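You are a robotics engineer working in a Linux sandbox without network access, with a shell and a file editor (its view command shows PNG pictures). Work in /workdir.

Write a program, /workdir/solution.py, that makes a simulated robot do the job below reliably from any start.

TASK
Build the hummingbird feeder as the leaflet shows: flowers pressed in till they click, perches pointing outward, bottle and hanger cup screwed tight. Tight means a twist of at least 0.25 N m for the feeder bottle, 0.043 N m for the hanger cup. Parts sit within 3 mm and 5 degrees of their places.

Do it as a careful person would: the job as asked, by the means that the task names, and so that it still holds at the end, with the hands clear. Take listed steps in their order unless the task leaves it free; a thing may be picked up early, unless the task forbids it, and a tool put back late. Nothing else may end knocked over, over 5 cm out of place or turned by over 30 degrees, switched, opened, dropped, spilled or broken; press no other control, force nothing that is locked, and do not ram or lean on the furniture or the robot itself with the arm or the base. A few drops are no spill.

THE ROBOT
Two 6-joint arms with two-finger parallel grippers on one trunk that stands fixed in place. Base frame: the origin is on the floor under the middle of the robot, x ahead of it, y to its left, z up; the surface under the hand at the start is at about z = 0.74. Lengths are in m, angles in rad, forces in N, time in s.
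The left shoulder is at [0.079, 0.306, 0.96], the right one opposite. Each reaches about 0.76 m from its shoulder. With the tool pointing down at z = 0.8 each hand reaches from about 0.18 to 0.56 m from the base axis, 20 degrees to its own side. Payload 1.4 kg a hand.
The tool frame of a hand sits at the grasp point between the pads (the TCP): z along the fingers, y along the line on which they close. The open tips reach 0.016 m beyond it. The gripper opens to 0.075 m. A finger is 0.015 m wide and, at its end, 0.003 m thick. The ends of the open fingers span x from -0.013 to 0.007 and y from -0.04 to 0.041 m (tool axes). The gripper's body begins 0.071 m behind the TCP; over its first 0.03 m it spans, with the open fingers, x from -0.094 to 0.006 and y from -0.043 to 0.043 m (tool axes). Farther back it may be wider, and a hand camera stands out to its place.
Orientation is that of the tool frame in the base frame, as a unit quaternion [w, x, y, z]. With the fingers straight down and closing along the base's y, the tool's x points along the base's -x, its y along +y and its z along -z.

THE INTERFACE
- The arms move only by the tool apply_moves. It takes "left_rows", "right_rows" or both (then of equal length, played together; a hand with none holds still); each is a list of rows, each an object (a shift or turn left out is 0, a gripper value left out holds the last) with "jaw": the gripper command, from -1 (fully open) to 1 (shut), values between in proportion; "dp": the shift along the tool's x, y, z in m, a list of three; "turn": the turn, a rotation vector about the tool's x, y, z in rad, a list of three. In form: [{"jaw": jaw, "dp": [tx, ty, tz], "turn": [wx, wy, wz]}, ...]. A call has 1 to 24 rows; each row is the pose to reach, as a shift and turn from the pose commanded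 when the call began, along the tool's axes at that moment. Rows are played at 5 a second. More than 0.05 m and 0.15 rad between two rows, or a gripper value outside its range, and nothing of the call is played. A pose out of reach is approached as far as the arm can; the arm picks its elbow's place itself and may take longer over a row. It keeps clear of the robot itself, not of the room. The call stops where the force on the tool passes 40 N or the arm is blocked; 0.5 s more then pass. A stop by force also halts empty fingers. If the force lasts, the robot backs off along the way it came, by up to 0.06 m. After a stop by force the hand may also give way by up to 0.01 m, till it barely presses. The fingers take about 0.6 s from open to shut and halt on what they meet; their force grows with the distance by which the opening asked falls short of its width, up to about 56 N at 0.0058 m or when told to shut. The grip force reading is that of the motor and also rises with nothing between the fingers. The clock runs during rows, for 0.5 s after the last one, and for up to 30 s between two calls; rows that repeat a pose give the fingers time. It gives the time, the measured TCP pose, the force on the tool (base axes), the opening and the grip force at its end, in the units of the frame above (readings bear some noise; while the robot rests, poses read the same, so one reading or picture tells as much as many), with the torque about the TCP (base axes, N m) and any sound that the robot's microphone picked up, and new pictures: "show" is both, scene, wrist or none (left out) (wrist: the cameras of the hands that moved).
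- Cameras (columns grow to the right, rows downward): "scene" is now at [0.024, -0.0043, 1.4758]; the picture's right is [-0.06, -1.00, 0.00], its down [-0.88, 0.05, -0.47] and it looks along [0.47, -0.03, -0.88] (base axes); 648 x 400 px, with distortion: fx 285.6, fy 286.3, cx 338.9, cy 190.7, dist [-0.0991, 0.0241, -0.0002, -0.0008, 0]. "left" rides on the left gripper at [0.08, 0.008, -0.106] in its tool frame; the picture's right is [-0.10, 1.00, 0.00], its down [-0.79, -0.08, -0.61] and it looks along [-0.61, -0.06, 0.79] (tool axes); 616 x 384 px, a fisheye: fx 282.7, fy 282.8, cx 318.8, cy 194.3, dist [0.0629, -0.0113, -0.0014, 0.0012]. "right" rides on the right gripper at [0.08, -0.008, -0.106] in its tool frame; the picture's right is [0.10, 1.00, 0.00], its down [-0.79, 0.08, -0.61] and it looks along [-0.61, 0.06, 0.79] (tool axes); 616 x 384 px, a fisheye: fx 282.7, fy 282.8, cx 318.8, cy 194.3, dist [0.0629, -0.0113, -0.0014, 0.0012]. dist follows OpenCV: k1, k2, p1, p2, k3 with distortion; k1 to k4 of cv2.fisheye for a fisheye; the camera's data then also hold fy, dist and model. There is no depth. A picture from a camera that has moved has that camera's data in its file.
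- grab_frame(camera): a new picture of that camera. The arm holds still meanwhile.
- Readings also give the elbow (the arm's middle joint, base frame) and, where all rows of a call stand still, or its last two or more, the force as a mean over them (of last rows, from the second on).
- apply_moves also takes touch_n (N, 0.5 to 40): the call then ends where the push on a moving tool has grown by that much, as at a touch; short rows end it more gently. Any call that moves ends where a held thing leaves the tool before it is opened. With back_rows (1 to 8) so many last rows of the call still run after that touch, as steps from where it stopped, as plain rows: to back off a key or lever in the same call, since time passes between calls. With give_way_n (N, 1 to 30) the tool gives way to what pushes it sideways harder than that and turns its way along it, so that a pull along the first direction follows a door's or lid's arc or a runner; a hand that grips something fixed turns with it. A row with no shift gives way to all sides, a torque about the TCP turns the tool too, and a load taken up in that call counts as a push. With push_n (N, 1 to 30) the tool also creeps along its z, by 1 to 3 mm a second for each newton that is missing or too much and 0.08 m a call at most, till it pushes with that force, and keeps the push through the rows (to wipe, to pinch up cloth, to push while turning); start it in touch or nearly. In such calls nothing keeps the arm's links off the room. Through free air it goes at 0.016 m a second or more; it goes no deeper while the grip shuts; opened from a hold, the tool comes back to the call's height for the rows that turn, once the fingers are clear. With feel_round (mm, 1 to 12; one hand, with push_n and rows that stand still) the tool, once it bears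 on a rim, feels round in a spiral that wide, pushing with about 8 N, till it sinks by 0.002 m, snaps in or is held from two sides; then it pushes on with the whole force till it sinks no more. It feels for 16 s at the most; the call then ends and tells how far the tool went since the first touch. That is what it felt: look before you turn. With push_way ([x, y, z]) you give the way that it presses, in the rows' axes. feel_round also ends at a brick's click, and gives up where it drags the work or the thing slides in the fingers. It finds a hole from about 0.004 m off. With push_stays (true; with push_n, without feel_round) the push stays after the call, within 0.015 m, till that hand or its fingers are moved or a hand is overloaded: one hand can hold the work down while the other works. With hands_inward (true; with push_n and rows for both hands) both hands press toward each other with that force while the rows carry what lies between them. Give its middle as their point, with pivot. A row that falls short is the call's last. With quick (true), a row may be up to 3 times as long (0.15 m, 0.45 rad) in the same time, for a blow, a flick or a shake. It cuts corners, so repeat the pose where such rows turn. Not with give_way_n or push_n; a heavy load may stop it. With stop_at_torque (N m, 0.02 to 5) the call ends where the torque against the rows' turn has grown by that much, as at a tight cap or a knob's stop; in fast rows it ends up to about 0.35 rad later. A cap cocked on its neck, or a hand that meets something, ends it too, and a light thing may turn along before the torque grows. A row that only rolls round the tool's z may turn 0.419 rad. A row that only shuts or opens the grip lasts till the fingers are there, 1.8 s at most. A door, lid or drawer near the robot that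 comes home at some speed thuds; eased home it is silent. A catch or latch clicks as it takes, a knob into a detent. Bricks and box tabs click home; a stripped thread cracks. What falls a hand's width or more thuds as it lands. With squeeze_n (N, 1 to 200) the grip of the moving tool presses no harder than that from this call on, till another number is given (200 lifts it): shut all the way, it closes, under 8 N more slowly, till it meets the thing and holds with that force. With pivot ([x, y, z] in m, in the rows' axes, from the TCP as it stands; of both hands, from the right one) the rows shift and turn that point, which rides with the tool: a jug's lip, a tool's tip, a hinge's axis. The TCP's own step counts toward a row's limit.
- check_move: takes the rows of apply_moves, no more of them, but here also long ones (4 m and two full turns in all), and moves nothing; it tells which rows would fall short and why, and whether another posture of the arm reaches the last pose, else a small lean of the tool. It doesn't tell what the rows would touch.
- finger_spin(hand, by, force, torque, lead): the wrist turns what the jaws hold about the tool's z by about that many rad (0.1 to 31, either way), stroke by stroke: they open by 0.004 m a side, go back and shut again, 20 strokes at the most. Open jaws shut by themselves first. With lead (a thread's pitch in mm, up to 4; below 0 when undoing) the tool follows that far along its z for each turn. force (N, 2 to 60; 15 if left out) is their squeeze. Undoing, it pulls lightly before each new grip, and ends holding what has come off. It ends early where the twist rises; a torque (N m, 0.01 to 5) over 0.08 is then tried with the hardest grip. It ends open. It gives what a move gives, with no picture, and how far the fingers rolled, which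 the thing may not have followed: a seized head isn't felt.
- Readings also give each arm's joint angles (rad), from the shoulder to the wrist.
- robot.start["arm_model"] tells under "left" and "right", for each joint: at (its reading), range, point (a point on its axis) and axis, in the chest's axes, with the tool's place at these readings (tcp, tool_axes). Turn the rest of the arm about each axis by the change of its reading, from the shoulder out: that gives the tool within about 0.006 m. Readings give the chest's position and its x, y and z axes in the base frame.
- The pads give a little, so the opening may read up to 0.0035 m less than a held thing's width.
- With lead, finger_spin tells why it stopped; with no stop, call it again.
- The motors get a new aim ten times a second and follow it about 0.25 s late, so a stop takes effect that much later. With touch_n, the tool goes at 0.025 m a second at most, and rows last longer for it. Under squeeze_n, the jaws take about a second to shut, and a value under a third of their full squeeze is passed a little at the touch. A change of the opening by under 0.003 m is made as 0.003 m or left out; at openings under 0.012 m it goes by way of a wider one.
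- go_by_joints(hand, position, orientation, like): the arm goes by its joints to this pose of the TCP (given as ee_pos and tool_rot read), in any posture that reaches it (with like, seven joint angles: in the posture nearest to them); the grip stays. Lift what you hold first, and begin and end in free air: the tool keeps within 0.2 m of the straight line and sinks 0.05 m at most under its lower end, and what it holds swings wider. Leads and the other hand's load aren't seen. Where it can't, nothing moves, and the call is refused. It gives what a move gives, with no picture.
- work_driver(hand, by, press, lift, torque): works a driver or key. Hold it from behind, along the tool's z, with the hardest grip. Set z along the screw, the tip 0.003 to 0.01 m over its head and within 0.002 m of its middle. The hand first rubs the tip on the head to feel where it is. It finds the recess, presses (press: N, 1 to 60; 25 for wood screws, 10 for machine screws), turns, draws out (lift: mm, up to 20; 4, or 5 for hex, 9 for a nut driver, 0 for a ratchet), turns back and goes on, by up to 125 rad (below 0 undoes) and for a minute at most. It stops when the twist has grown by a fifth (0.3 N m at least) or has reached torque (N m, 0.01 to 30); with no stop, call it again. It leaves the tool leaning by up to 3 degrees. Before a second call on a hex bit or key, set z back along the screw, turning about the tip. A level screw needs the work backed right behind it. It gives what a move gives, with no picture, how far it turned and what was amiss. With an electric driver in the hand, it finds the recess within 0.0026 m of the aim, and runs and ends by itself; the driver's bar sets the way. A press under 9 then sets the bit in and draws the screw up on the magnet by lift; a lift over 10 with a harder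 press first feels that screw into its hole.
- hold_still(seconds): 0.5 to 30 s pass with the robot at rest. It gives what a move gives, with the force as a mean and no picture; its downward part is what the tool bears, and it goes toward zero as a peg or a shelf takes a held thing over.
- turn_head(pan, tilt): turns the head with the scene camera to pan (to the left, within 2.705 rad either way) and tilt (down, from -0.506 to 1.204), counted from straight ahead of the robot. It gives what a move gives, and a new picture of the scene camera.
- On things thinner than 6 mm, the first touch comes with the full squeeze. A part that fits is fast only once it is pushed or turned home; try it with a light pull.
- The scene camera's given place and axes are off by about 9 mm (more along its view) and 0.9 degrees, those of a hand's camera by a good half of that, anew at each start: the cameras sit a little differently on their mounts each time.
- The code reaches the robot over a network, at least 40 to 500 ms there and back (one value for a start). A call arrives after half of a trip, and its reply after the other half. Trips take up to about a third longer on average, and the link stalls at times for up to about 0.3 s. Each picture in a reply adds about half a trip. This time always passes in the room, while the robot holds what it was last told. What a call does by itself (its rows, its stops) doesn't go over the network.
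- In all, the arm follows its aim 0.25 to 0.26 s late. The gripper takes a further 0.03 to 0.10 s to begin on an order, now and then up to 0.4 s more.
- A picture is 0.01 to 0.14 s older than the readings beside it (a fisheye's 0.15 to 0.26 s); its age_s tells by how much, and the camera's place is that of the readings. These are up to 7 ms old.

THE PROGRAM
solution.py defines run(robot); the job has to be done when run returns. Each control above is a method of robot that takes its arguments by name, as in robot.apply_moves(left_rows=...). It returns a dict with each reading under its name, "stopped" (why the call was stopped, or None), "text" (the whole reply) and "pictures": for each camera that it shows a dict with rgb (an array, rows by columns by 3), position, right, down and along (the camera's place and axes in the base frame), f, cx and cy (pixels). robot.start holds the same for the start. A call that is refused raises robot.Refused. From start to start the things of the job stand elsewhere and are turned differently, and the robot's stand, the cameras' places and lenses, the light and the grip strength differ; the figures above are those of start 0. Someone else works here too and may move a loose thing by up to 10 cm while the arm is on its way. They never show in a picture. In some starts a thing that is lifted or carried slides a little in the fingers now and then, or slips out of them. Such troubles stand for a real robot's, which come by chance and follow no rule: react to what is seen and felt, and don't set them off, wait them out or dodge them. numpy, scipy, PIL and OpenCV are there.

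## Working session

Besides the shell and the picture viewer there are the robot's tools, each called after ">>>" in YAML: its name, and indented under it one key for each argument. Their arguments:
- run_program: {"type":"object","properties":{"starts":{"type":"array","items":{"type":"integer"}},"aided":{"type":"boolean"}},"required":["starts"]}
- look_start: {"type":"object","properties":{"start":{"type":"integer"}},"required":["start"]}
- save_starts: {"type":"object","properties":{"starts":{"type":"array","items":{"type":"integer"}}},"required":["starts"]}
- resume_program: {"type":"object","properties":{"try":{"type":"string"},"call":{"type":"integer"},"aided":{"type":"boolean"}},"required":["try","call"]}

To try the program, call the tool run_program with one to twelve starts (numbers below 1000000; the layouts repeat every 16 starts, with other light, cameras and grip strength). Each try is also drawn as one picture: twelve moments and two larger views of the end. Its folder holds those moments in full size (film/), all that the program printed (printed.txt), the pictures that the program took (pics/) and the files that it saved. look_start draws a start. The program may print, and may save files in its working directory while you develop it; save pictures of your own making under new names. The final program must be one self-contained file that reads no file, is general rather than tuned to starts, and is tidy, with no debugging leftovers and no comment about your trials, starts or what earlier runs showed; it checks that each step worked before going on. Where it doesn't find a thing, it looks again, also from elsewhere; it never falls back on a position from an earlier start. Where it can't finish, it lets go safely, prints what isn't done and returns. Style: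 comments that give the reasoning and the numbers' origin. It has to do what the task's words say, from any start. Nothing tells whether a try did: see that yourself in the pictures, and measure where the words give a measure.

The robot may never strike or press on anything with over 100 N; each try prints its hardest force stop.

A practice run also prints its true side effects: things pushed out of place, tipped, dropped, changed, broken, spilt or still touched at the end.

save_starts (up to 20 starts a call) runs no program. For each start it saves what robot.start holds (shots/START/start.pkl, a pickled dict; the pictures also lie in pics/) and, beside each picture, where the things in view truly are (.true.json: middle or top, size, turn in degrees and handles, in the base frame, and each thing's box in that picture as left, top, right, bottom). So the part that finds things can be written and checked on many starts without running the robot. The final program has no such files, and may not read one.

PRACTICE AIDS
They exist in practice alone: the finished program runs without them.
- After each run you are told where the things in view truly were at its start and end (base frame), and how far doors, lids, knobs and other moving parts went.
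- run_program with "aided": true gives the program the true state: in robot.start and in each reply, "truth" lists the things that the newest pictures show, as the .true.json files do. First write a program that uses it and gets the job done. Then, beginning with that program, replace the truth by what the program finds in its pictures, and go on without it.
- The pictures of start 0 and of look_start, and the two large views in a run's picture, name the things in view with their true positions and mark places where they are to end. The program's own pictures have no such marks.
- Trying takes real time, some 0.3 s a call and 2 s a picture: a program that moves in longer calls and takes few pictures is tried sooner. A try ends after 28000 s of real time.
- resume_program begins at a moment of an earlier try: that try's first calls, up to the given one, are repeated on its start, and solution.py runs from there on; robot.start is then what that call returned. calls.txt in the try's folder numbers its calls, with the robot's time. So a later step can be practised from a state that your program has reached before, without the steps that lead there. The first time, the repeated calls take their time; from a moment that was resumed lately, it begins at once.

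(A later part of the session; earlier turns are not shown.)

```bash
cd /workdir/dev; cat src/85_handling.py
```

```text
# ---------------------------------------------------------------- taking, handing over, inserting

# Allowed misses, along and about the tool's axes before a grip, and a part's over its hole: about the least that
# the sticky joints can settle to, and within what the pads and the chamfers make up for.
FOR_GRIP = spread((1.2 * MM, 0.8 * MM, 1.2 * MM), 0.04)
FOR_FIT = spread((0.6 * MM, 0.6 * MM, 1.5 * MM), (0.02, 0.02, 0.012))
COAXING = 4  # N: enough for a chamfer to take hold, too little to tilt a part in the fingers


class Hole:
    """Where a hole's mouth truly is, from where it is seen, as weighted guesses.

    One camera is least sure of the depth along its line of sight.  So the height at which a part
    meets the rim also tells to which side the hole lies.
    """
    CATCH = 1.5 * MM  # the chamfers draw a part in from this far

    def __init__(self, chance, sight):
        # The scatter of the cameras' estimate, and more along the line of sight if only one camera sees.
        self.places = (chance.standard_t(5, (600, 3)) * [1.1 * MM, 1.1 * MM, 0.7 * MM]
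                       + chance.normal(0, 2 * MM, (600, 1)) * sight)
        self.odds, self.guess = np.ones(len(self.places)), np.zeros(2)

    def missed(self, touch):
        flat = self.places[:, :2]
        self.odds *= 0.15 + ramp(np.linalg.norm(flat - touch[:2], axis=1), 0.6 * self.CATCH, 1.4 * self.CATCH)
        self.odds *= 0.3 + np.exp(-((self.places[:, 2] - touch[2]) / (1.7 * MM)) ** 2)
        self.guess = flat[((np.linalg.norm(flat[:, None] - flat, axis=2) < self.CATCH) @ self.odds).argmax()]


class Handling(Planner):
    def sight(self, arm, thing):
        """A new view of a thing.  If it does not show from here, the arm looks from elsewhere and comes back."""
        posture, ways = arm.q, []
        while not self.observe(arm.view(), thing):
            ways.append(unit(thing.middle() - arm.camera.pose()[:3, 3]))
            if len(ways) == 3:
                raise Failed(f"the {arm.side} camera does not find the {thing.kind.name}")
            self.post(arm, thing.middle(), ways, without=[thing])
        if ways:
            self.go(arm, posture)

    def reach_for(self, arm, thing, grip, opening):
        """Bring the open fingers round a thing, looking at it on the way."""
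        planned = thing.pose() @ grip
        arm.set_jaw(opening)
        before, there = arm.solve(along(planned, [BACK, -0.003]))
        self.go(arm, before, [there])
        self.sight(arm, thing)
        for back, tries, allowed in ((0.018, 2, 6 * MM), (0, 5, 4 * MM)):
            target = thing.pose() @ grip
            leave = 1 if thing.parent is None and thing.kind is not BOTTLE else 2  # loose parts lie in tight spots
            if distance_between(target, planned) > leave * 6 * MM or angle_between(target, planned) > leave * 0.12:
                raise Changed(f"the {thing.kind.name} is not where it was")
            arm.glide(target @ shift(z=-back))
            arm.settle(np.eye(4), target @ shift(z=-back), FOR_GRIP, tries)
            if distance_between(arm.pose() @ shift(z=back), target) > allowed:
                raise Failed(f"the {arm.side} hand does not get to the {thing.kind.name}")
            if back:
                self.observe(arm.view(), thing)

    def move_clear(self, arm, ways):
        """The first that the arm can do of these moves (back along the fingers, upward)."""
        for back, up in ways:
            pose = shift(z=up) @ arm.pose() @ shift(z=-back)
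            if leeway(arm.line_to(pose, 4)).min() > 0:
                return arm.glide(pose, 0.005)

    def back_off(self, arm):
        self.move_clear(arm, ((BACK, 0), (BACK / 2, LIFT / 2), (0, LIFT), (BACK / 3, 0)))

    def close_on(self, arm, thing, width):
        arm.relax()
        arm.set_jaw(0, squeeze_n=thing.kind.squeeze)
        arm.span = width
        if not arm.gripping() or arm.width > 1.1 * width + 2.5 * MM:  # over its corners a part is up to a tenth wider
            raise Failed(f"the {arm.side} fingers have not closed on the {thing.kind.name}")

    def hold(self, arm, thing, grip):
        """The closing pads shift and turn a part a little; the next picture shows how."""
        thing.put(arm.hand, thing.pose(), spread((1 * MM, 2 * MM, 1 * MM), 0.08), SLACK_HELD)
        arm.held, arm.grip = thing, grip

    def open_up(self, arm):
        """Open a little; first the springs are unwound, or the hand would jump."""
        arm.relax()
        arm.set_jaw(max(arm.span, arm.width) + 8 * MM)
        arm.held = None

    def grasp(self, pick):
        """Close a hand on a thing.  A pick that fails is remembered, so that others are tried first."""
        try:
            self.make_room(pick.arm, pick.thing.middle())
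            self.reach_for(pick.arm, pick.thing, pick.grip, pick.opening)
            self.close_on(pick.arm, pick.thing, pick.width)
        except Failed as mishap:
            if not isinstance(mishap, Changed):
                pick.thing.failed.append(pick)
            raise

    def take(self, pick):
        self.grasp(pick)
        self.hold(pick.arm, pick.thing, pick.index)
        pick.arm.glide(lift_off(pick.thing) @ pick.arm.pose(), 0.005)
        self.observe(pick.arm.view(), pick.thing)

    def hand_over(self, giver, k, posture):
        thing, taker = giver.held, giver.other
        grips = thing.kind.grips
        self.park(taker)
        self.go(giver, posture)
        self.observe(giver.view(), thing)
        giver.hand.loosen(spread(2.5 * MM, 0.015))  # the arms were only calibrated against each other near the table
        self.reach_for(taker, thing, grips.poses[k], grips.widths[k] + 11 * MM)
        self.close_on(taker, thing, grips.widths[k])
        self.hold(taker, thing, k)
        self.open_up(giver)
        self.back_off(giver)
        self.observe(taker.view(), thing)

    def bring(self, thing, seats):
        """Hand a held part over until a hand can mount it; gives that arm and the seat."""
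        goals = self.goals(thing, seats)
        for _ in range(4):
            arm = self.left if self.left.held is thing else self.right
            grip, cost, seat = inverse(thing.value), np.inf, None
            if thing.kind.grips.mounts[arm.grip]:
                (cost,), (seat,) = self.puts(arm, thing, grip[None], np.array([arm.span]), seats)
                goals[arm][arm.grip] = cost  # as it truly sits in the fingers; or it would be handed to and fro
            for depth in (1, 2):
                other_cost, k, posture = self.onward(arm, thing, grip, arm.span, goals, depth)
                if np.isfinite(min(cost, other_cost)):
                    break
            else:
                break
            if cost < other_cost + 1:
                return arm, seat
            self.hand_over(arm, k, posture)
        raise Failed(f"no hand can mount the {thing.kind.name} as it is held")

    def lay_down(self, arm):
        """Put the held part on a free spot of the table, as low-lying as the grip allows."""
        thing = arm.held
        spots = combos(shift(self.edge + np.array([0.08, 0.14, 0.2])), shift(y=np.arange(-0.42, 0.43, 0.06)))
        centres = spots[:, None, :3, 3] + [0, 0, TABLE + 0.02]
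        spots = spots[self.clearance(centres, thing.shape.radius, table=False) > 0.9 * ROOM]
        turns = combos(turn(Z, circle(8)), turn(Y, np.array([0, -30, 30, -60]) * DEG),
                       turn(X, np.array([0, -30, 30]) * DEG), DOWN, thing.value)
        points = apply(turns, thing.shape.skin(8 * MM)[0])
        middles, heights = points.mean(1), points[..., 2].min(1)
        parts = combos(spots, shift(-middles[:, 0], -middles[:, 1], TABLE + 2 * MM - heights) @ turns)
        hands = parts @ inverse(thing.value)
        postures = arm.solve(np.concatenate([along(hands, [0, BACK]), (shift(z=LIFT) @ hands)[:, None]], 1))
        costs = (awkwardness(postures, ROOM) + np.tile(middles[:, 2] - heights, len(spots)) / 0.004 + hands[:, 2, 2]
                 + np.linalg.norm(hands[:, :3, 3] - [0.36, -0.2 * self.mounter.sign, TABLE], axis=1) / 0.1
                 + self.chance.uniform(0, 0.5, len(hands)))
        self.park(arm.other)
        clear = (k for k in np.argsort(costs)[:min(600, np.isfinite(costs).sum())]
                 if self.hand_clearance(arm, postures[k][None], np.array([arm.span + 8 * MM]), [thing])[0] > 3 * MM)
        for k in islice(clear, 12):
            corners = self.route(arm, postures[k, 2])
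            if corners:
                arm.travel(corners)
                arm.glide(hands[k], 0.005)
                self.open_up(arm)
                thing.lose()  # it may tumble
                return self.back_off(arm)
        raise Failed(f"there is no room to lay the {thing.kind.name} down")

    def watch(self, arms, thing):
        """Views of a part and the basin from these arms; gives those of the two that were seen.

        Only the first arm, which is near, is trusted to find the part afresh.
        """
        views = [(arm.view(), MOVED if arm is arms[0] else 0) for arm in arms]
        return {one for view, reach in views
                for one, far in ((self.basin, MOVED), (thing, reach)) if self.observe(view, one, far)}

    def spot(self, arm, point, ways):
        """Post the other arm's camera across these lines of sight, where it can, and add its own to them.

        Gives the arms that see.
        """
        other = arm.other
        try:
            self.post(other, point, ways, 0.2, without=self.family(self.basin))
        except Blocked:
            return [arm]
        ways.append(unit(point - other.camera.pose()[:3, 3]))
        return [arm, other]

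    def over(self, thing, seat):
        """Where a part is, in the frame of a seat on the basin."""
        return (inverse(self.basin.pose() @ seat) @ thing.pose())[:3, 3]

    def plunge(self, arm, step, seat):
        """Down through the mouth; where the part stops, a light push lets its chamfer centre it."""
        thing = arm.held
        for height in np.arange(step.mouth - 0.007, step.inside - 0.008, -0.006):
            arm.glide(self.basin.pose() @ seat @ shift(z=height) @ inverse(thing.value), 0.003)
            if self.over(thing, seat)[2] > max(height + 0.002, step.inside):
                arm.press(thing.middle(), -COAXING * Z)
            if not step.inside < self.over(thing, seat)[2] < height + 0.002:
                return

    def insert(self, arm, step, seat):
        """Get the held part into the mouth of its seat on the basin, trying round the place that the pictures show."""
        thing, planned = arm.held, self.basin.pose()
        mouth = planned @ seat @ shift(z=step.mouth)

        def look(watchers):
            seen = self.watch(watchers, thing)
            if not arm.gripping():
                raise Failed(f"the {thing.kind.name} has slipped out of the fingers")
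            if distance_between(self.basin.pose(), planned) > 0.02 or angle_between(self.basin.pose(), planned) > 0.25:
                raise Changed("the basin is not where it was")
            return seen

        self.make_room(arm, self.basin.middle())
        above, pressed = arm.solve(mouth @ shift(z=[0.018, -0.015 - step.mouth]) @ inverse(thing.value))
        self.go(arm, above, [pressed])
        watchers, ways = [arm], [unit(mouth[:3, 3] - arm.camera.pose()[:3, 3])]
        seen = look(watchers)
        # The bottle and the cup hide their ends from their own hand's camera, and the cover may hide the basin.
        for count in range(3):
            if self.basin not in seen or (thing.kind.screwed and count < 2):
                watchers = self.spot(arm, mouth[:3, 3] + 0.01 * Z, ways)
                seen |= look(watchers)
        if self.basin not in seen:
            raise Failed("neither camera finds the basin")
        hole = Hole(self.chance, ways[0] @ mouth[:3, :3] * (len(watchers) == 1))
        for attempt in range(14):
            if attempt % 5 == 4:
                watchers = self.spot(arm, mouth[:3, 3] + 0.01 * Z, ways)
                look(watchers)
            if len(watchers) > 1 and not arm.allowed([pressed]):  # the robot would stop this arm short of the other
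                self.park(watchers.pop())
            aimed = seat @ shift(*hole.guess)
            arm.glide(self.basin.pose() @ aimed @ shift(z=step.mouth + 0.005) @ inverse(thing.value), 0.005)
            look(watchers)
            arm.settle(thing.value, self.basin.pose() @ aimed @ shift(z=step.mouth + 0.003), FOR_FIT, 3)
            self.plunge(arm, step, aimed)
            look(watchers)
            place, down = self.over(thing, seat), arm.pose()
            if "snap" in arm.heard or (place[2] < step.inside and np.hypot(*place[:2]) < 5 * MM):
                return
            if place[2] > step.mouth + 0.009:
                raise Failed(f"something is in the way of the {thing.kind.name}")
            hole.missed(place - step.mouth * Z)
            arm.glide(shift(z=step.mouth + 0.007 - place[2]) @ down, 0.005)
            # If the basin's weight comes up with the part, its thread had caught after all.
            if thing.kind.screwed and arm.load() > thing.kind.weight + 0.6 * BASIN.weight:
                return arm.glide(down, 0.003)
        raise Failed(f"the {thing.kind.name} does not go into its seat")
```

```bash
cd /workdir/dev; cat src/90_job.py src/87_sliding.py
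```

```text
# ---------------------------------------------------------------- the job

# One part to mount.  seats: its poses on the basin that are all the same place.  mouth: the height over the seat at
# which the two first meet.  inside: a height that it only gets to in its hole.  play: how freely it then sits.
# pushes (N): they rise till it clicks, if it is to click.
Step = namedtuple("Step", "name kind seats mouth inside play pushes clicks thread", defaults=((), False, None))
# turns, pitch: from where it catches to its seat.  grip: the hand's height over the table.  facet: the turn between
# equal grips.  twist (N m): what is asked, and twice the reading's noise.  pushes, squeeze (N): for tightening.
Thread = namedtuple("Thread", "turns pitch grip facet twist pushes squeeze")

# Heights follow from the shapes; pitches and turns from how the hand sinks while it screws.  The pushes span the
# task's range for push fits as far as the arm's stop at 40 N allows.
SNUG = spread(0.25 * MM, 0.015)
COVER_STEPS = [Step("cover", COVER, shift(z=0.026) @ turn(Z, THIRDS), 0.0126, 0.0035,
                    spread((0.6 * MM, 0.6 * MM, 0.2 * MM), (0.003, 0.003, 0.015)), [6])]
FLOWER_STEPS = [Step(f"flower {k + 1}", FLOWER,
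                     turn(Z, angle) @ shift(TUBE_CIRCLE * MM, 0, 0.0195) @ turn(Z, circle(12)),
                     0.0127, 0.004, SNUG, [8, 13, 18, 23, 28, 35], True) for k, angle in enumerate(THIRDS)]
PERCH_STEPS = [Step(f"perch {k + 1}", PERCH, seat[None], 0.018, 0.009, spread(0.3 * MM, (0.02, 0.02, 0.04)), [8, 14])
               for k, seat in enumerate(PERCH_SEATS)]
BOTTLE_STEPS = [Step("bottle", BOTTLE, shift(z=0.0228) @ turn(Z, circle(12)), 0.0158, 0.0133, spread(0.3 * MM, 0.005),
                     thread=Thread(2.5, 4.3 * MM, 0.135, 45 * DEG, 0.25 + 0.07, [18, 21, 24, 27], 200))]
CUP_STEPS = [Step("hanger cup", CUP, shift(z=0.1588) @ turn(Z, circle(12)), 0.011, 0.008, SNUG,
                  thread=Thread(3, 1.5 * MM, 0.19, 5 * DEG, 0.043 + 0.07, [7, 9, 11], 20))]
# In the leaflet's order, each with how near to a shoulder the basin should stand for the hand to point straight down
# at its seats, and whether it needs room round it.
STAGES = [(COVER_STEPS, 0.48, False), (FLOWER_STEPS, 0.41, True), (PERCH_STEPS, 0.39, True),
          (BOTTLE_STEPS, 0.41, True), (CUP_STEPS, 0.41, True)]
STEPS = [step for steps, _, _ in STAGES for step in steps]


class Job(Screwing):
    def __init__(self, robot):
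        super().__init__(robot)
        self.done, self.silent = {}, []  # the part in each finished step; the steps that have ended without their click
        self.setbacks = Failed, robot.Refused, ValueError  # the last comes from a fit or a plan that has no solution

    def loose(self, kind):
        return [thing for thing in self.things if thing.kind is kind and thing not in self.done.values()]

    def seat_of(self, thing, step):
        """The nearest of a step's seats; where any turn will do, turned as the part is."""
        pose = inverse(self.basin.pose()) @ thing.pose()
        seat = step.seats[angle_between(step.seats, pose).argmin()]
        return self.basin.pose() @ (seat @ turn(Z, heading(inverse(seat) @ pose)) if len(step.seats) > 3 else seat)

    def off_seat(self, thing, step):
        """How a part lies from its seat: how far aside, how much higher, how much turned."""
        miss = inverse(self.seat_of(thing, step)) @ thing.pose()
        return np.linalg.norm(miss[:2, 3]), miss[2, 3], angle_between(miss, np.eye(4))

    def in_mouth(self, thing, step):
        aside, height, angle = self.off_seat(thing, step)
        return (thing.known and thing.kind is step.kind
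                and aside < 3.5 * MM and height < step.inside and angle < 12 * DEG)

    def in_place(self, thing, step):
        """Within the task's 3 mm and, with a degree to spare, its 5 degrees."""
        aside, height, angle = self.off_seat(thing, step)
        return np.hypot(aside, height) < 3 * MM and angle < 4 * DEG

    def suppose_seated(self, thing, step):
        """Only the next pictures can tell how far down it has gone."""
        thing.put(self.basin, self.seat_of(thing, step), step.play + spread(3 * MM * Z, 0), SLACK_MOUNTED)

    def seen_seated(self, thing, step, watchers, looks=3):
        """Whether a part is seen on its seat, by these arms or from other sides.  If no look shows it, it is lost."""
        ways, seen = [], False
        while True:
            if self.watch(watchers, thing) == {self.basin, thing}:
                seen = True
                if self.in_place(thing, step):
                    return True
            if len(ways) == looks:
                if not seen:
                    thing.lose()
                return False
            watchers = [self.nearer(thing.middle())]
            self.post(watchers[0], thing.middle(), ways, without=[thing])
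            ways.append(unit(thing.middle() - watchers[0].camera.pose()[:3, 3]))

    def search_seats(self, steps):
        """A part that has been lost from sight may be sitting in a seat."""
        for step in steps:
            things = self.loose(step.kind)
            lost = [thing for thing in things if not thing.known]
            if lost and not any(self.in_mouth(thing, step) for thing in things):
                self.suppose_seated(lost[0], step)
                try:
                    self.seen_seated(lost[0], step, [], 2)
                except Blocked:
                    lost[0].lose()

    def anchor(self):
        """Mounted parts sit at their seats, but for their play: a cover that has shifted must not mislead."""
        for step in STEPS:
            if step.name in self.done:
                thing = self.done[step.name]
                thing.put(self.basin, self.seat_of(thing, step), step.play, SLACK_MOUNTED)
        self.basin.loosen(spread(1 * MM, (0.002, 0.002, 0.02)))

    def leave_on_basin(self, arm, thing):
        """From now on a mishap must not lift the part: the basin would come along."""
        thing.put(self.basin, thing.pose(), spread(1.5 * MM, 0.04), SLACK_MOUNTED)
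        arm.held = None

    def recover(self):
        """After a mishap: empty hands, clear of everything, and lost parts marked as such."""
        for arm in self.arms:
            if arm.held and not arm.gripping():
                arm.held.lose()
                arm.held = None
            elif arm.held and any(self.in_mouth(arm.held, step) for step in STEPS):
                self.leave_on_basin(arm, arm.held)
        for arm in sorted(self.arms, key=lambda arm: arm.held is not None):
            if arm.held:
                if self.room(arm, arm.q[None])[0] < 0.5 * ROOM:
                    self.move_clear(arm, ((0, LIFT), (BACK / 2, LIFT / 2), (0, LIFT / 3)))
                self.lay_down(arm)
            else:
                if arm.jaw == 0:
                    self.open_up(arm)
                if self.room(arm, arm.q[None])[0] < 0.5 * ROOM:
                    self.back_off(arm)
        for arm in self.arms:
            arm.take_aim()

    def fetch(self, steps):
        """Get a part for one of these steps into a hand; gives that arm."""
        things = self.loose(steps[0].kind)
        goals = self.goals(things[0], np.concatenate([step.seats for step in steps]))
        for attempt in range(5):
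            pick = self.plan([thing for thing in things if thing.known], goals)
            if pick is None:
                break
            try:
                self.take(pick)
                return pick.arm
            except (Changed, Blocked):
                self.recover()
            except Failed:
                if pick.thing.parent is None:
                    pick.thing.lose()
                raise
        raise Failed(f"there is no way to take and mount a {steps[0].kind.name}")

    def set_in(self, steps):
        """Get the fingers on a part that is in the mouth of a seat; gives the arm, the part and the step."""
        self.left.heard = self.right.heard = ""
        for thing, step in ((thing, step) for step in steps for thing in self.loose(step.kind)):
            if self.in_mouth(thing, step):  # left there by a mishap
                for pick in self.all_picks([thing]):
                    if thing.kind.grips.mounts[pick.index]:
                        self.grasp(pick)
                        return pick.arm, thing, step
                raise Failed(f"no hand gets at the {thing.kind.name} in its seat")
        thing, seats = self.fetch(steps).held, np.concatenate([step.seats for step in steps])
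        for attempt in range(4):
            arm, seat = self.bring(thing, seats)
            step = min(steps, key=lambda step: np.linalg.norm(step.seats[0, :3, 3] - seat[:3, 3]))
            self.anchor()
            try:
                self.insert(arm, step, seat)
                thing.turned = 0.0
                return arm, thing, step
            except Changed:
                pass
            except Blocked:
                self.park(arm.other)
                if attempt and len(seats) > 1:
                    seats = seats[(seats != seat).any((1, 2))]
        raise Failed(f"the {thing.kind.name} cannot be brought to its seat")

    def press_home(self, arm, thing, step):
        """Tells whether the part has clicked."""
        pose, seat = thing.pose(), self.seat_of(thing, step)
        # A peg that is turned in its socket jams.
        square = pose @ turn(Z, heading(inverse(pose) @ seat)) @ inverse(pose)
        arm.glide(shift(z=min(seat[2, 3] - pose[2, 3], 0)) @ square @ arm.pose(), 0.003)
        for push in step.pushes:
            if "snap" in arm.heard:
                break
            if push > thing.kind.squeeze:  # the pads hold about as much as they squeeze
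                arm.set_jaw(0, squeeze_n=50)
            arm.press(thing.middle(), -push * Z)
        return "snap" in arm.heard

    def mount(self, steps):
        arm, thing, step = self.set_in(steps)
        self.leave_on_basin(arm, thing)
        # The aims lead far ahead of a pushing hand, and the robot would refuse those that come near its other arm.
        self.park(arm.other)
        fast = self.screw(arm, thing, step) if step.thread else self.press_home(arm, thing, step)
        self.open_up(arm)
        self.back_off(arm)
        self.suppose_seated(thing, step)
        if fast:  # a click, or the twist at the thread's end, tells more than any picture
            self.watch([arm], thing)
        else:
            if not self.seen_seated(thing, step, [arm]):
                raise Failed(f"the {thing.kind.name} is not on its seat")
            if step.clicks and self.silent.count(step.name) < 2:  # if it stays silent, it has clicked unheard
                self.silent.append(step.name)
                raise Failed(f"the {thing.kind.name} has not clicked")
        self.done[step.name] = thing

    def work_through(self, steps, reach, apron):
        """These steps, in any order among themselves."""
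        mishaps, ready = 0, False
        while True:
            left = [step for step in steps if step.name not in self.done]
            if not left:
                return
            try:
                if not ready:
                    self.recover()
                    self.search_seats(left if mishaps else ())
                    self.search()
                    self.bring_near(reach, apron)
                    ready = True
                self.mount(left)
                mishaps, self.shunned = 0, ()
            except self.setbacks as mishap:
                print(f"Trying again: {mishap}.")
                mishaps, ready = mishaps + 1, False
                if mishaps == 12:
                    raise
                if mishaps % 3 == 0:  # perhaps it goes better with the basin elsewhere
                    self.shunned += (self.basin.pose(),)

    def check_perches(self):
        """They alone sit loosely, so they may have come out since."""
        self.anchor()
        for step in PERCH_STEPS:
            with suppress(Blocked):  # it was seen on its seat before
                if not self.seen_seated(self.done[step.name], step, []):
                    del self.done[step.name]

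    def build(self):
        self.calibrate()
        for stage in STAGES:
            self.work_through(*stage)
        self.check_perches()
        self.work_through(*STAGES[2])

    def stand_clear(self):
        for _ in range(3):
            try:
                self.recover()
                return self.park(*self.arms)
            except self.setbacks as mishap:
                print(f"Trying again: {mishap}.")


def run(robot):
    job = Job(robot)
    try:
        job.build()
    except job.setbacks as mishap:
        print(f"Giving up: {mishap}.")
    job.stand_clear()
    undone = [step.name for step in STEPS if step.name not in job.done]
    print("Not done: " + ", ".join(undone) + "." if undone else "The feeder is built.")


# ---------------------------------------------------------------- sliding the basin

SHOULDERS = np.array([[0.06, 0.3], [0.06, -0.3]])
PERCH_SEATS = turn(Z, THIRDS) @ shift(SOCKET_CIRCLE * MM, 0, 0.0034)
# Where the perches will be, and the fingers that set them.
APRON = apply(PERCH_SEATS, MM * np.array([[33, -21, 25], [33, 0, 25], [33, 21, 25],
                                          [0, -20, 25], [0, 20, 25]])).reshape(-1, 3)


class Sliding(Handling):
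    """The basin is slid by one of its sockets to where the hands can work on it."""

    shunned = ()  # its poses at which the work has failed again and again

    def unease(self, poses, reach, apron):
        """A cost for each place of the basin: 1 for each cm by which the nearer arm is farther off than reach."""
        radii = np.sort(np.linalg.norm(poses[:, None, :2, 3] - SHOULDERS, axis=2), 1)
        costs = 100 * np.maximum(radii[:, 0] - reach, 0) + 20 * np.maximum(radii[:, 1] - reach - 0.07, 0)
        # It also keeps from the table's edge, and far enough from the deck for a hand to turn over it.
        costs += 100 * np.maximum(max(self.edge + 0.08, DECK[0] + 0.175) - poses[:, 0, 3], 0) ** 0.7
        for pose in self.shunned:
            costs += 5 * ramp(distance_between(poses, pose) / 0.06 + angle_between(poses, pose) / 0.8, 1, 0)
        if apron:
            costs += 8 * ramp(self.clearance(apply(poses, APRON), 0.0, self.family(self.basin), 0.03, False), 0.03, 0)
        return costs

    def slide_path(self, target):
        """The basin's poses straight to a target, or None if it would touch something on the way."""
        start = self.basin.pose()
        way, yaw = target[:3, 3] - start[:3, 3], to_twist(inverse(start) @ target)[5]
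        length = np.linalg.norm(way) + 0.1 * abs(yaw)
        shares = eased(int(length / 0.008) + 3)
        poses = shift(*(shares[:, None] * way).T) @ start @ turn(Z, shares * yaw)
        points = np.vstack([apply(local, shape.skin(8 * MM)[0]) for shape, local in self.members(self.basin)])
        points = points[np.hypot(points[:, 0], points[:, 1]) > 0.052]  # only its wall, and what stands out of it
        gap = self.clearance(apply(poses[::2], points), 0.0, self.family(self.basin), table=False)
        # From a tight spot it only has to gain room.
        needed = np.minimum(0.012, gap[0] - 2 * MM + 0.3 * length * shares[::2])
        return poses if (gap > needed).all() and gap[-1] > 0.012 else None

    def plan_slide(self, reach, apron):
        """The best slide that is worth its trouble, as the pick and the basin's poses; or None."""
        start, steps = self.basin.pose(), np.arange(-12, 13) * 0.02
        targets = combos(shift(steps[:18]), shift(y=steps), start, turn(Z, np.array([0, -25, 25, -50, 50]) * DEG))
        costs = (self.unease(targets, reach, apron) + distance_between(targets, start) / 0.06
                 + angle_between(targets, start))
        worth = np.flatnonzero(costs < self.unease(start[None], reach, apron)[0] - 1.5)
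        picks = self.all_picks([self.basin])[:30] if len(worth) else []
        for index in worth[np.argsort(costs[worth])][:600]:
            poses = self.slide_path(targets[index])
            for pick in picks if poses is not None else ():
                hands = np.concatenate([poses[::3] @ pick.grip, along(poses[-1] @ pick.grip, [0, BACK])])
                postures, openings = pick.arm.solve(hands)[None], np.array([pick.opening])
                if self.hand_clearance(pick.arm, postures, openings, self.family(self.basin))[0] > 4 * MM:
                    return pick, poses

    def bring_near(self, reach, apron):
        """Slide the basin, in up to three legs, while that gains anything."""
        for _ in range(3):
            slide = self.plan_slide(reach, apron)
            if slide is None:
                return
            pick, poses = slide
            arm = pick.arm
            self.park(arm.other)
            self.grasp(pick)
            grip = inverse(self.basin.pose()) @ arm.pose()
            try:
                arm.follow(arm.solve_near(poses @ grip))
            finally:
                self.basin.stand(arm.pose() @ inverse(grip), 4 * MM)
            self.open_up(arm)
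            self.back_off(arm)
            self.sight(arm, self.basin)
```

```bash
cd /workdir/dev; cat src/60_scene.py src/70_motion.py
```

```text
# ---------------------------------------------------------------- what is where

def support(count):
    """The share of an outline that was found; a few points alone prove little."""
    return count[0] / (count[1] + 4)


def evidence(covariance, normal, gradient):
    """The log likelihood, but for a constant, of a measurement under a prior."""
    blend = np.eye(6) + covariance @ normal
    return (gradient @ np.linalg.solve(blend, covariance @ gradient) - np.linalg.slogdet(blend)[1]) / 2


class Fit:
    """A shape, with all that is mounted on it, laid on its edges in a view."""

    def __init__(self, view, members, others, pose, prior, reaches):
        start = pose
        for reach in reaches:
            self.measured = [pose @ local for _, local in members]
            own = [(shape, where) for (shape, _), where in zip(members, self.measured)]
            self.terms = [view.measure(shape, where, others + own, reach) for shape, where in own]
            normal, gradient, self.count = (sum(values) for values in zip(*self.terms))
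            axes = adjoint(pose)
            self.normal, drift = axes.T @ normal @ axes, to_twist(inverse(start) @ pose)
            change = np.linalg.solve(np.eye(6) + prior @ self.normal, prior @ (axes.T @ gradient + self.normal @ drift))
            pose = pose @ from_twist(change - drift)
        self.pose, self.support = pose, support(self.count)
        if members[0][0].glossy.any():
            self.distrust(apply(inverse(pose), view.pose[:3, 3])[0], members[0][0])

    def distrust(self, eye, shape):
        """Reflections shift a glossy outline by about a pixel and change its width, which looks like depth.
        Seen end on, it tells no tilt."""
        sight = unit(eye - shape.centre)
        tilt = 0.01 + 0.1 * ramp(abs(sight[2]), 0.75, 0.87)
        near = adjoint(self.pose @ shift(z=np.clip(eye[2], 0.02, 0.13) if tilt > 0.02 else shape.centre[2]))
        errors = near @ np.c_[np.diag(spread(0.6 * MM, tilt)), spread(4 * MM * sight, 0),
                              spread(0, 0.06 * np.cross(Z, sight))]
        normal, gradient, count = self.terms[0]
        blend = np.linalg.inv(np.eye(6) + normal @ errors @ errors.T)
        self.terms[0] = blend @ normal, blend @ gradient, count
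        self.normal = adjoint(self.pose).T @ blend @ normal @ adjoint(self.pose)


MOVED, ANYWHERE = 0.13, 0.3  # how far a thing is sought: others move things by up to 0.1 m
NARROW, WIDE = (5, 4, 3, 2, 2), (12, 10, 8, 6, 4, 3, 2, 2)  # how far (px) edges are sought, step by step


class Scene:
    """Both arms and all things in one estimate, and its update from pictures."""

    def __init__(self, robot):
        self.robot, self.belief, self.chance = robot, Belief(), np.random.default_rng(0)
        self.left, self.right = self.arms = [Arm(robot, self.belief, side) for side in ("left", "right")]
        self.left.other, self.right.other = self.right, self.left
        self.parts = [Thing(self.belief, kind) for kind in [BASIN, COVER, BOTTLE, CUP] + [FLOWER, PERCH] * 3]
        self.boards = [Thing(self.belief, kind) for kind in BOARDS]
        self.things = self.parts + self.boards
        self.basin, self.cover, self.bottle, self.cup = self.parts[:4]
        picture = robot.turn_head(pan=0.0, tilt=1.0)["pictures"]["scene"]  # straight ahead shows the whole table
        # The task gives about 9 mm and 0.9 degrees for this camera's error.
        self.head = Node(self.belief, None, camera_pose(picture), spread((5 * MM, 5 * MM, 9 * MM), 0.012))

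    def family(self, thing):
        return [thing] + [part for part in self.things if part.known and part.parent is thing]

    def members(self, thing):
        back = inverse(thing.pose())
        return [(part.shape, back @ part.pose()) for part in self.family(thing)]

    def bodies(self, without):
        return ([(thing.shape, thing.pose()) for thing in self.things if thing.known and thing not in without]
                + [(shape, arm.pose()) for arm in self.arms if arm.hand not in without
                   for shape in (fingers_shape(arm.width), HAND_BODY)])

    def known_points(self, without):
        clouds = [apply(part.pose(), part.shape.skin(3 * MM)[0])
                  for part in self.parts if part.known and part not in without]
        return np.vstack(clouds + [np.zeros((0, 3))])

    def relative(self, node, other):
        """How a node's pose as seen from another changes with the estimated quantities, in its own axes."""
        return adjoint(inverse(node.pose())) @ (node.jacobian() - other.jacobian())

    def doubt(self, node, other):
        rows = self.relative(node, other)
        return rows @ self.belief.covariance @ rows.T

    def linearised(self, view, nodes, fit):
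        """A fit as normal equations for all estimated quantities."""
        normal, gradient = 0, 0
        for node, measured, (node_normal, node_gradient, _) in zip(nodes, fit.measured, fit.terms):
            own, rows = adjoint(measured), self.relative(node, view.camera)
            weight = own.T @ node_normal @ own
            miss = to_twist(inverse(measured) @ view.pose @ inverse(view.camera.pose()) @ node.pose())
            normal = normal + rows.T @ weight @ rows
            gradient = gradient + rows.T @ (own.T @ node_gradient - weight @ miss)
        return normal, gradient

    def update(self, view, nodes, fit):
        for _ in range(3):
            covariance = self.belief.step(*self.linearised(view, nodes, fit))
        self.belief.accept(covariance)
        view.pose = view.camera.pose()

    def see_fingers(self, arm, view):
        """The fingers' outline ties the camera to the hand.  Tells whether it was found."""
        fingers, prior = [(fingers_shape(arm.width), np.eye(4))], self.doubt(arm.hand, arm.camera)
        # The camera may be farther off its place than edges are sought, most of all along its view.
        starts = view.pose @ combos(shift([0, -0.006, 0.006]), shift(y=[0, -0.006, 0.006]), shift(z=[0, -0.012, 0.012]))
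        fit = max((Fit(view, fingers, [], start @ inverse(view.pose) @ arm.pose(), prior, (8, 6, 4, 3, 2, 2))
                   for start in starts),
                  key=lambda fit: fit.support)
        if fit.support > 0.55:
            self.update(view, [arm.hand], fit)
        return fit.support > 0.55

    def rematch(self, view, thing, reach):
        """Poses near the believed one, shifted and turned on the table, that suit the colours in a view."""
        spacing = 0.7 * match_cell(thing.shape.radius)
        skins = [(apply(local, shape.skin(spacing)[0]), shape.skin(spacing)[1]) for shape, local in self.members(thing)]
        turns = turn(Z, np.arange(-55, 61 if reach < ANYWHERE else 301, 5) * DEG) @ frame(thing.pose()[:3, :3])
        return match_poses([view], np.vstack([s[0] for s in skins]), np.concatenate([s[1] for s in skins]), turns,
                           thing.middle(), reach, (0,) if thing.slack is SLACK_LEVEL else (0, 0.008), 3,
                           self.known_points(self.family(thing)))

    def observe(self, view, thing, reach=MOVED):
        """Update the estimate with a thing's outline in a view.  Tells whether it was found.

        If it is not where it should be, it is sought as far as it may have slid or, by reach, been moved.
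        With no reach it is taken to have stayed put.
        """
        view.pose = view.camera.pose()
        family, members, pose = self.family(thing), self.members(thing), thing.pose()
        others = self.bodies(family)
        tight, slack = self.doubt(thing, view.camera), thing.blur(thing.slack) * (reach > 0)
        # True fits find 0.6 to 0.9 of an outline, false ones under half.  Reflections break up the bottle's.
        sure = 0.5 if self.bottle in family else 0.62
        fit = Fit(view, members, others, pose, tight, NARROW)
        if fit.support < sure + 0.15 and (reach or thing.parent):
            starts = [pose]
            if fit.support < sure and thing.parent is None:
                starts += self.rematch(view, thing, reach)
            elif fit.support < sure and reach:
                steps = 1.5 * np.vstack([np.eye(6), -np.eye(6)]) * thing.slack
                starts += list(pose @ from_twist(steps @ thing.give().T))
            for start in starts:
                wide = Fit(view, members, others, start, tight + slack, WIDE)
                if wide.support > fit.support + (0.06 if start is pose or thing.parent is None else 0.12):
                    fit = wide
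                if fit.support > sure + 0.15:
                    break
            for twin in thing.kind.twins if reach and thing.parent is not self.basin else ():
                flipped = Fit(view, members, others, pose @ twin, tight + slack, WIDE)
                if flipped.support > max(fit.support + 0.15, sure - 0.05):
                    thing.put(thing.parent, flipped.pose, thing.slack, thing.slack)
                    raise Changed(f"the {thing.kind.name} is the other way round")
        if fit.support < sure - 0.15 or fit.count[0] < 18:
            return False
        miss = fit.normal @ to_twist(inverse(pose) @ fit.pose)
        # It counts as moved if that makes the picture e ** 3 = 20 times as likely.
        moved = evidence(tight + slack, fit.normal, miss) > evidence(tight, fit.normal, miss) + 3
        if moved and (fit.support < sure - 0.05 or fit.count[0] < 28):
            return False
        if moved and thing.slack is SLACK_LEVEL:
            thing.stand(fit.pose, 0.02)
        elif moved:
            thing.put(thing.parent, fit.pose, thing.slack, thing.slack)
        self.update(view, family, fit)
        if thing.slack is SLACK_LOOSE:
            self.ground(thing)
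        return True

    def ground(self, thing):
        """A loose part that is found near the table's top, or under it, rests on it."""
        points = apply(thing.pose(), thing.shape.vertices)
        lowest = points[points[:, 2].argmin()]
        miss = TABLE - lowest[2]
        if miss > -3 * MM:
            row = np.r_[Z, np.cross(lowest, Z)] @ thing.jacobian() / (1.5 * MM)
            self.belief.accept(self.belief.step(np.outer(row, row), row * miss / (1.5 * MM)))

    def identify(self, views, place, things):
        """Which of these unplaced things lies at a place, and how, by the last two views.

        The arm must still be where it took the last one.
        """
        retry, views = len(views) > 2, views[-2:]
        # It may lie on a board or, if it has been dropped there, on the basin.
        tried, lifts = [], np.arange(0, 0.04 if np.linalg.norm(place - self.basin.middle()) < 0.08 else 0.011, 0.005)
        for thing in {thing.kind: thing for thing in things}.values():
            kind = thing.kind
            points, colours = kind.shape.skin(0.7 * match_cell(kind.shape.radius))
            level = turn(Z, circle(round(kind.period / (3 * DEG)), kind.period)) if kind.level else None
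            for turns in (level, kind.tumbles):
                if turns is None or (kind.level and turns is not level and tried[-1][0] > 0.55):
                    continue
                flat = turns is level
                # Both views together tell most, but only where the arm's error is the same in both.
                poses = [pose for some, heights in ((views, lifts), (views[:1], (0,)), (views[1:], (0,)))
                         for pose in match_poses(some, points, colours, turns, place, 0.02 + 0.7 * kind.shape.radius,
                                                 (0,) if flat else heights, 2 if flat else 4, self.known_points(()))]
                if thing in self.boards:  # its colour, so like the table's, may not tell its heading
                    poses += list(shift(*place[:2], TABLE) @ level[::4])
                fits = [self.judge(views, kind.shape, pose, flat) + (thing, flat) for pose in poses]
                tried.append(max(fits, key=lambda entry: entry[0]))
        score, pose, thing, flat = max(tried, key=lambda entry: entry[0])
        twins = [self.judge(views, thing.shape, pose @ twin, flat) for twin in thing.kind.twins]
        score, pose = max([(score, pose)] + [entry for entry in twins if entry[0] > score + 0.08],
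                          key=lambda entry: entry[0])
        for twist in self.chance.normal(0, spread(2 * MM, 0.18), (12, 6)):  # out of a false minimum
            if 0.4 < score < 0.82 and not flat:
                start = pose @ shift(*thing.shape.centre) @ from_twist(twist) @ shift(*-thing.shape.centre)
                score, pose = max((score, pose), self.judge(views, thing.shape, start, flat),
                                  key=lambda entry: entry[0])
        # Reflections break up the bottle's outline; a board's is faint, and may be half hidden under parts.
        if score < (0.48 if thing.kind is BOTTLE else 0.6 if thing in self.parts else 0.45 if retry else 0.55):
            return None
        if thing.kind is BOTTLE:  # it is eight-sided and lies on one of its flats
            pose = pose @ turn(Z, np.arctan2(pose[2, 1], pose[2, 0]))
        if flat:
            thing.stand(pose, 3 * MM)
        else:
            thing.put(None, pose, spread(3 * MM, 0.1), SLACK_LOOSE)
        self.observe(views[-1], thing, 0)
        return thing

    def judge(self, views, shape, pose, flat):
        """A guessed pose refined on the views in turn, each of which may be off by its own error; and its support."""
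        members, others, counts = [(shape, np.eye(4))], self.bodies(()), []
        deviation = spread((0.01, 0.01, 2 * MM), (0.005, 0.005, 0.1)) if flat else spread(8 * MM, 0.25)
        doubt = prior = np.diag(deviation ** 2)
        for view, reaches in zip(views * 2, (WIDE, WIDE, WIDE[2:], WIDE[2:])):
            fit = Fit(view, members, others, pose, doubt, reaches)
            doubt = np.linalg.inv(np.linalg.inv(prior) + fit.normal) + np.diag(spread(2.5 * MM, 0.01) ** 2)
            pose, counts = fit.pose, counts + [fit.count]
            if len(counts) == 2 and max(map(support, counts)) < 0.3:
                break
        return support(sum(counts[-2:])), pose


# ---------------------------------------------------------------- paths

# The robot's own deck and the arms' feet on it, triangulated from the cameras: front, half width, bottom, top.
DECK, FEET = (0.159, 0.43, 0.795, 0.861), (0.13, 0.4, 0.86, 0.93)
SHY = 0.01  # by check_move, the robot keeps its arms about this far from them
ROOM = 0.02  # clearance sought on free paths: the arm runs up to 0.01 m off its aim
WALL_YS = np.arange(-0.7, 0.6, 0.02)


def from_deck(points):
    x, y, z = np.moveaxis(points, -1, 0)
    return np.min([np.linalg.norm(np.maximum([x - front, abs(y) - half, np.maximum(bottom - z, z - top)], 0), axis=0)
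                   for front, half, bottom, top in (DECK, FEET)], 0)


def from_refusal(arm, postures, opening):
    """How far the arm, by its readings, stays from where the robot stops it before the deck."""
    centres, radii = arm_spheres(arm.origin @ link_frames(arm.sign, postures), opening)
    return (from_deck(centres) - radii).min(-1) - SHY


class Motion(Scene):
    """Clearances, routes, and places to look from."""

    def __init__(self, robot):
        super().__init__(robot)
        self.wall, self.edge = np.full(len(WALL_YS), 9.0), 0.0  # x of the leaflets' feet and the table's near edge
        self.wary = 0.045  # the arms' bulk keeps this much farther from the leaflets; less once they are calibrated

    def clearance(self, centres, radii, without=(), limit=ROOM, table=True):
        """The least gap from each set of spheres (..., n, 3) to the room and the things that nobody holds."""
        x, y, z = np.moveaxis(centres, -1, 0)
        # The leaflets stand 0.27 m high and lean back by 14 degrees.
        lean = np.minimum(0.25 * (z - TABLE), 0.055) - self.wary * ramp(radii, 0.003, 0.01)
        wall = np.hypot(np.maximum(np.interp(y, WALL_YS, self.wall) + lean - x, 0), np.maximum(z - TABLE - 0.27, 0))
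        # Brushing the table does no harm, so it counts as 2 mm farther away.
        floor = z - TABLE + 2 * MM if table else 1
        gap = np.minimum(np.minimum(floor, np.minimum(wall, from_deck(centres))) - radii, limit)
        radii = np.broadcast_to(radii, gap.shape)
        for thing in self.things:
            if thing.known and thing not in without and all(thing is not arm.held for arm in self.arms):
                near = np.linalg.norm(centres - thing.middle(), axis=-1) < thing.shape.radius + radii + limit
                for some in (near & (radii < 0.008), near & (radii >= 0.008)):
                    if some.any():
                        reach = limit + radii[some].max()
                        distance = thing.shape.distance(apply(inverse(thing.pose()), centres[some]), reach)
                        gap[some] = np.minimum(gap[some], distance - radii[some])
        return gap.min(-1)

    def spheres(self, arm, postures, without=()):
        """Spheres round the arm and what it holds."""
        frames = arm.joints.frames(postures)
        centres, radii = arm_spheres(frames, arm.width)
        if arm.held and arm.held not in without:
            points = apply(arm.held.value, arm.held.shape.skin(8 * MM)[0])
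            centres = np.concatenate([centres, apply(frames[..., 5, :, :], points)], -2)
            radii = np.r_[radii, np.full(len(points), 2 * MM)]
        return centres, radii

    def room(self, arm, postures, elbow_room=0.0):
        """The arm's clearance in these postures; the other arm counts as nearer by elbow_room."""
        centres, radii = self.spheres(arm, postures)
        other_centres, other_radii = self.spheres(arm.other, arm.other.q)
        apart = np.array([gaps(some, radii, other_centres, other_radii).min() for some in centres])
        return np.min([self.clearance(centres, radii), apart - elbow_room, from_refusal(arm, postures, arm.width)], 0)

    def free(self, arm, corners, ends):
        """Whether a path keeps its distance.  Near its ends (place, clearance) it only has to gain on theirs."""
        postures = np.vstack([np.linspace(a, b, int(abs(b - a).max() / 0.045) + 2)
                              for a, b in zip(corners, corners[1:])])
        places = arm.read_pose(postures)[:, :3, 3]
        needed = np.minimum(*(gap - 2 * MM + 0.15 * np.linalg.norm(places - place, axis=1) for place, gap in ends))
        needed = np.minimum(needed, 0.9 * ROOM)
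        return all((self.room(arm, postures[k::3]) >= needed[k::3]).all() for k in range(min(3, len(postures))))

    def plain_ways(self, arm, goal, ends):
        """Free ways that go straight, or first and last up or along the fingers."""
        poses = arm.joints.frames(np.array([arm.q, goal]))[:, 5]
        lifts = shift([0, -0.03, -0.07, -0.03], 0, [0.04, 0.08, 0.1, 0.17])
        raised = [[[]] + [[q] for q in arm.solve(np.vstack([lifts @ pose, pose @ shift(z=[-0.045])])) if leeway(q) > 0]
                  for pose in poses]
        # Far from its ends a path stays high if it can, as something may have been moved under it.
        low = (poses[:, 2, 3] < TABLE + 0.085) & (np.linalg.norm(poses[0, :2, 3] - poses[1, :2, 3]) > 0.08)
        ways = sorted(((a, b) for a in raised[0] for b in raised[1]),
                      key=lambda way: (np.array([len(way[0]), len(way[1])]) != low).sum())
        return (a + b + [goal] for a, b in ways if self.free(arm, [arm.q] + a + b + [goal], ends))

    def winding_ways(self, arm, goal, ends):
        """Free ways through tight places: trees of random, mostly upward steps grow from both ends till they meet."""
        trees = [[arm.q]], [[goal]]
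        for k in range(240):
            tree, other = trees[k % 2], trees[1 - k % 2]
            path = tree[self.chance.integers(len(tree), size=2).max()]  # young branches are preferred
            pose = arm.joints.frames(path[-1])[5]
            step = self.chance.normal(spread(0.04 * Z, 0), spread(0.04, 0.3)) * self.chance.choice([0.3, 1])
            q = arm.solve((shift(*step[:3]) @ pose @ from_twist(step * spread(0, 1)))[None])[0]
            if leeway(q) > 0 and self.free(arm, [path[-1], q], ends):
                tree.append(path + [q])
                rest = other[self.chance.integers(len(other), size=2).max()]
                if self.free(arm, [q, rest[-1]], ends):
                    way = tree[-1] + rest[::-1]
                    yield self.shortened(arm, way[::-1] if k % 2 else way, ends)

    def shortened(self, arm, way, ends):
        """A way without its start and its needless corners."""
        if len(way) == 1:
            return []
        k = next((k for k in range(len(way) - 1, 1, -1) if self.free(arm, [way[0], way[k]], ends)), 1)
        return [way[k]] + self.shortened(arm, way[k:], ends)

    def route(self, arm, goal, then=()):
        """Corners of a free path to a posture, or None.  then: postures that the robot also has to allow from there."""
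        if leeway(goal) < -0.02 or not np.isfinite(then).all():
            return None
        both = np.array([arm.q, goal])
        ends = list(zip(arm.read_pose(both)[:, :3, 3], self.room(arm, both)))
        for ways in (self.plain_ways, self.winding_ways):
            for way in islice(ways(arm, goal, ends), 2):
                if arm.allowed(way + list(then)):
                    return way
        return None

    def go(self, arm, goal, then=()):
        corners = self.route(arm, goal, then)
        if corners is None:
            raise Blocked(f"the {arm.side} arm finds no free way")
        arm.travel(corners)

    def park(self, *arms):
        """To the side, out of the other arm's way and the head camera's sight."""
        for arm in arms:
            goal = arm.solve((shift(0.24, -0.47 * arm.sign, 0.96) @ turn(Z, -0.5 * arm.sign) @ DOWN)[None])[0]
            if abs(goal - arm.q).max() > 0.1:
                self.go(arm, goal)

    def make_room(self, arm, point):
        if np.linalg.norm(arm.other.pose()[:2, 3] - point[:2]) < 0.4:
            self.park(arm.other)

    def look(self, arm, *where, **how):
        self.post(arm, *where, **how)
        return arm.view()

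    def post(self, arm, point, unlike=(), distance=0.16, height=0.03, without=()):
        """Take the arm's camera near a point, from a direction unlike the given ones.

        height: the hand stays that far above the table, for things not yet known.
        """
        turns = combos(turn(Z, circle(12)), turn(Y, np.array([10, -15, -35]) * DEG),
                       turn(X, np.array([-25, 0, 25]) * DEG), DOWN)
        # Above the picture's middle, so that the fingers stay short of the point and do not hide it.
        aims = [np.array([0, -np.sin(up), np.cos(up)]) * distance * k
                for up in (0.15, 0.32, 0.48) for k in (1, 1.15, 1.35, 1.6)]
        poses = shift(*point) @ combos(turns, shift(*-apply(arm.camera.value, np.array(aims)).T))
        postures = arm.solve(poses)
        eyes = (poses @ arm.camera.value)[:, :3, 3]
        ways = unit(point - eyes)
        # Best is near, little to move, from above, and at least 60 degrees from the earlier directions.
        cost = (np.linalg.norm(point - eyes, axis=1) / 0.04 + 0.6 * np.linalg.norm(postures - arm.q, axis=1)
                + 4 * ramp(ways[:, 2], -0.5, -0.2) + sum(4 * ramp(ways @ way, 0.5, 1.0) for way in unlike))
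        good = np.flatnonzero((leeway(postures) > 0.1) & (poses[:, 2, 3] > TABLE + height + 0.02))
        other = self.spheres(arm.other, arm.other.q, without)

        def suits(k):
            sight = point - ways[k] * np.arange(0.03, 0.13, 0.008)[:, None]
            return (min(gaps(sight, 0.0, *other).min(), self.clearance(sight, 0.0, without)) > 6 * MM
                    and self.room(arm, postures[k][None], 0.025)[0] > 0.8 * ROOM)

        for k in islice(filter(suits, good[np.argsort(cost[good])]), 0, 40, 8):  # neighbours in rank would fail alike
            corners = self.route(arm, postures[k])
            if corners:
                return arm.travel(corners)
        raise Blocked(f"the {arm.side} arm finds no place to look from")
```

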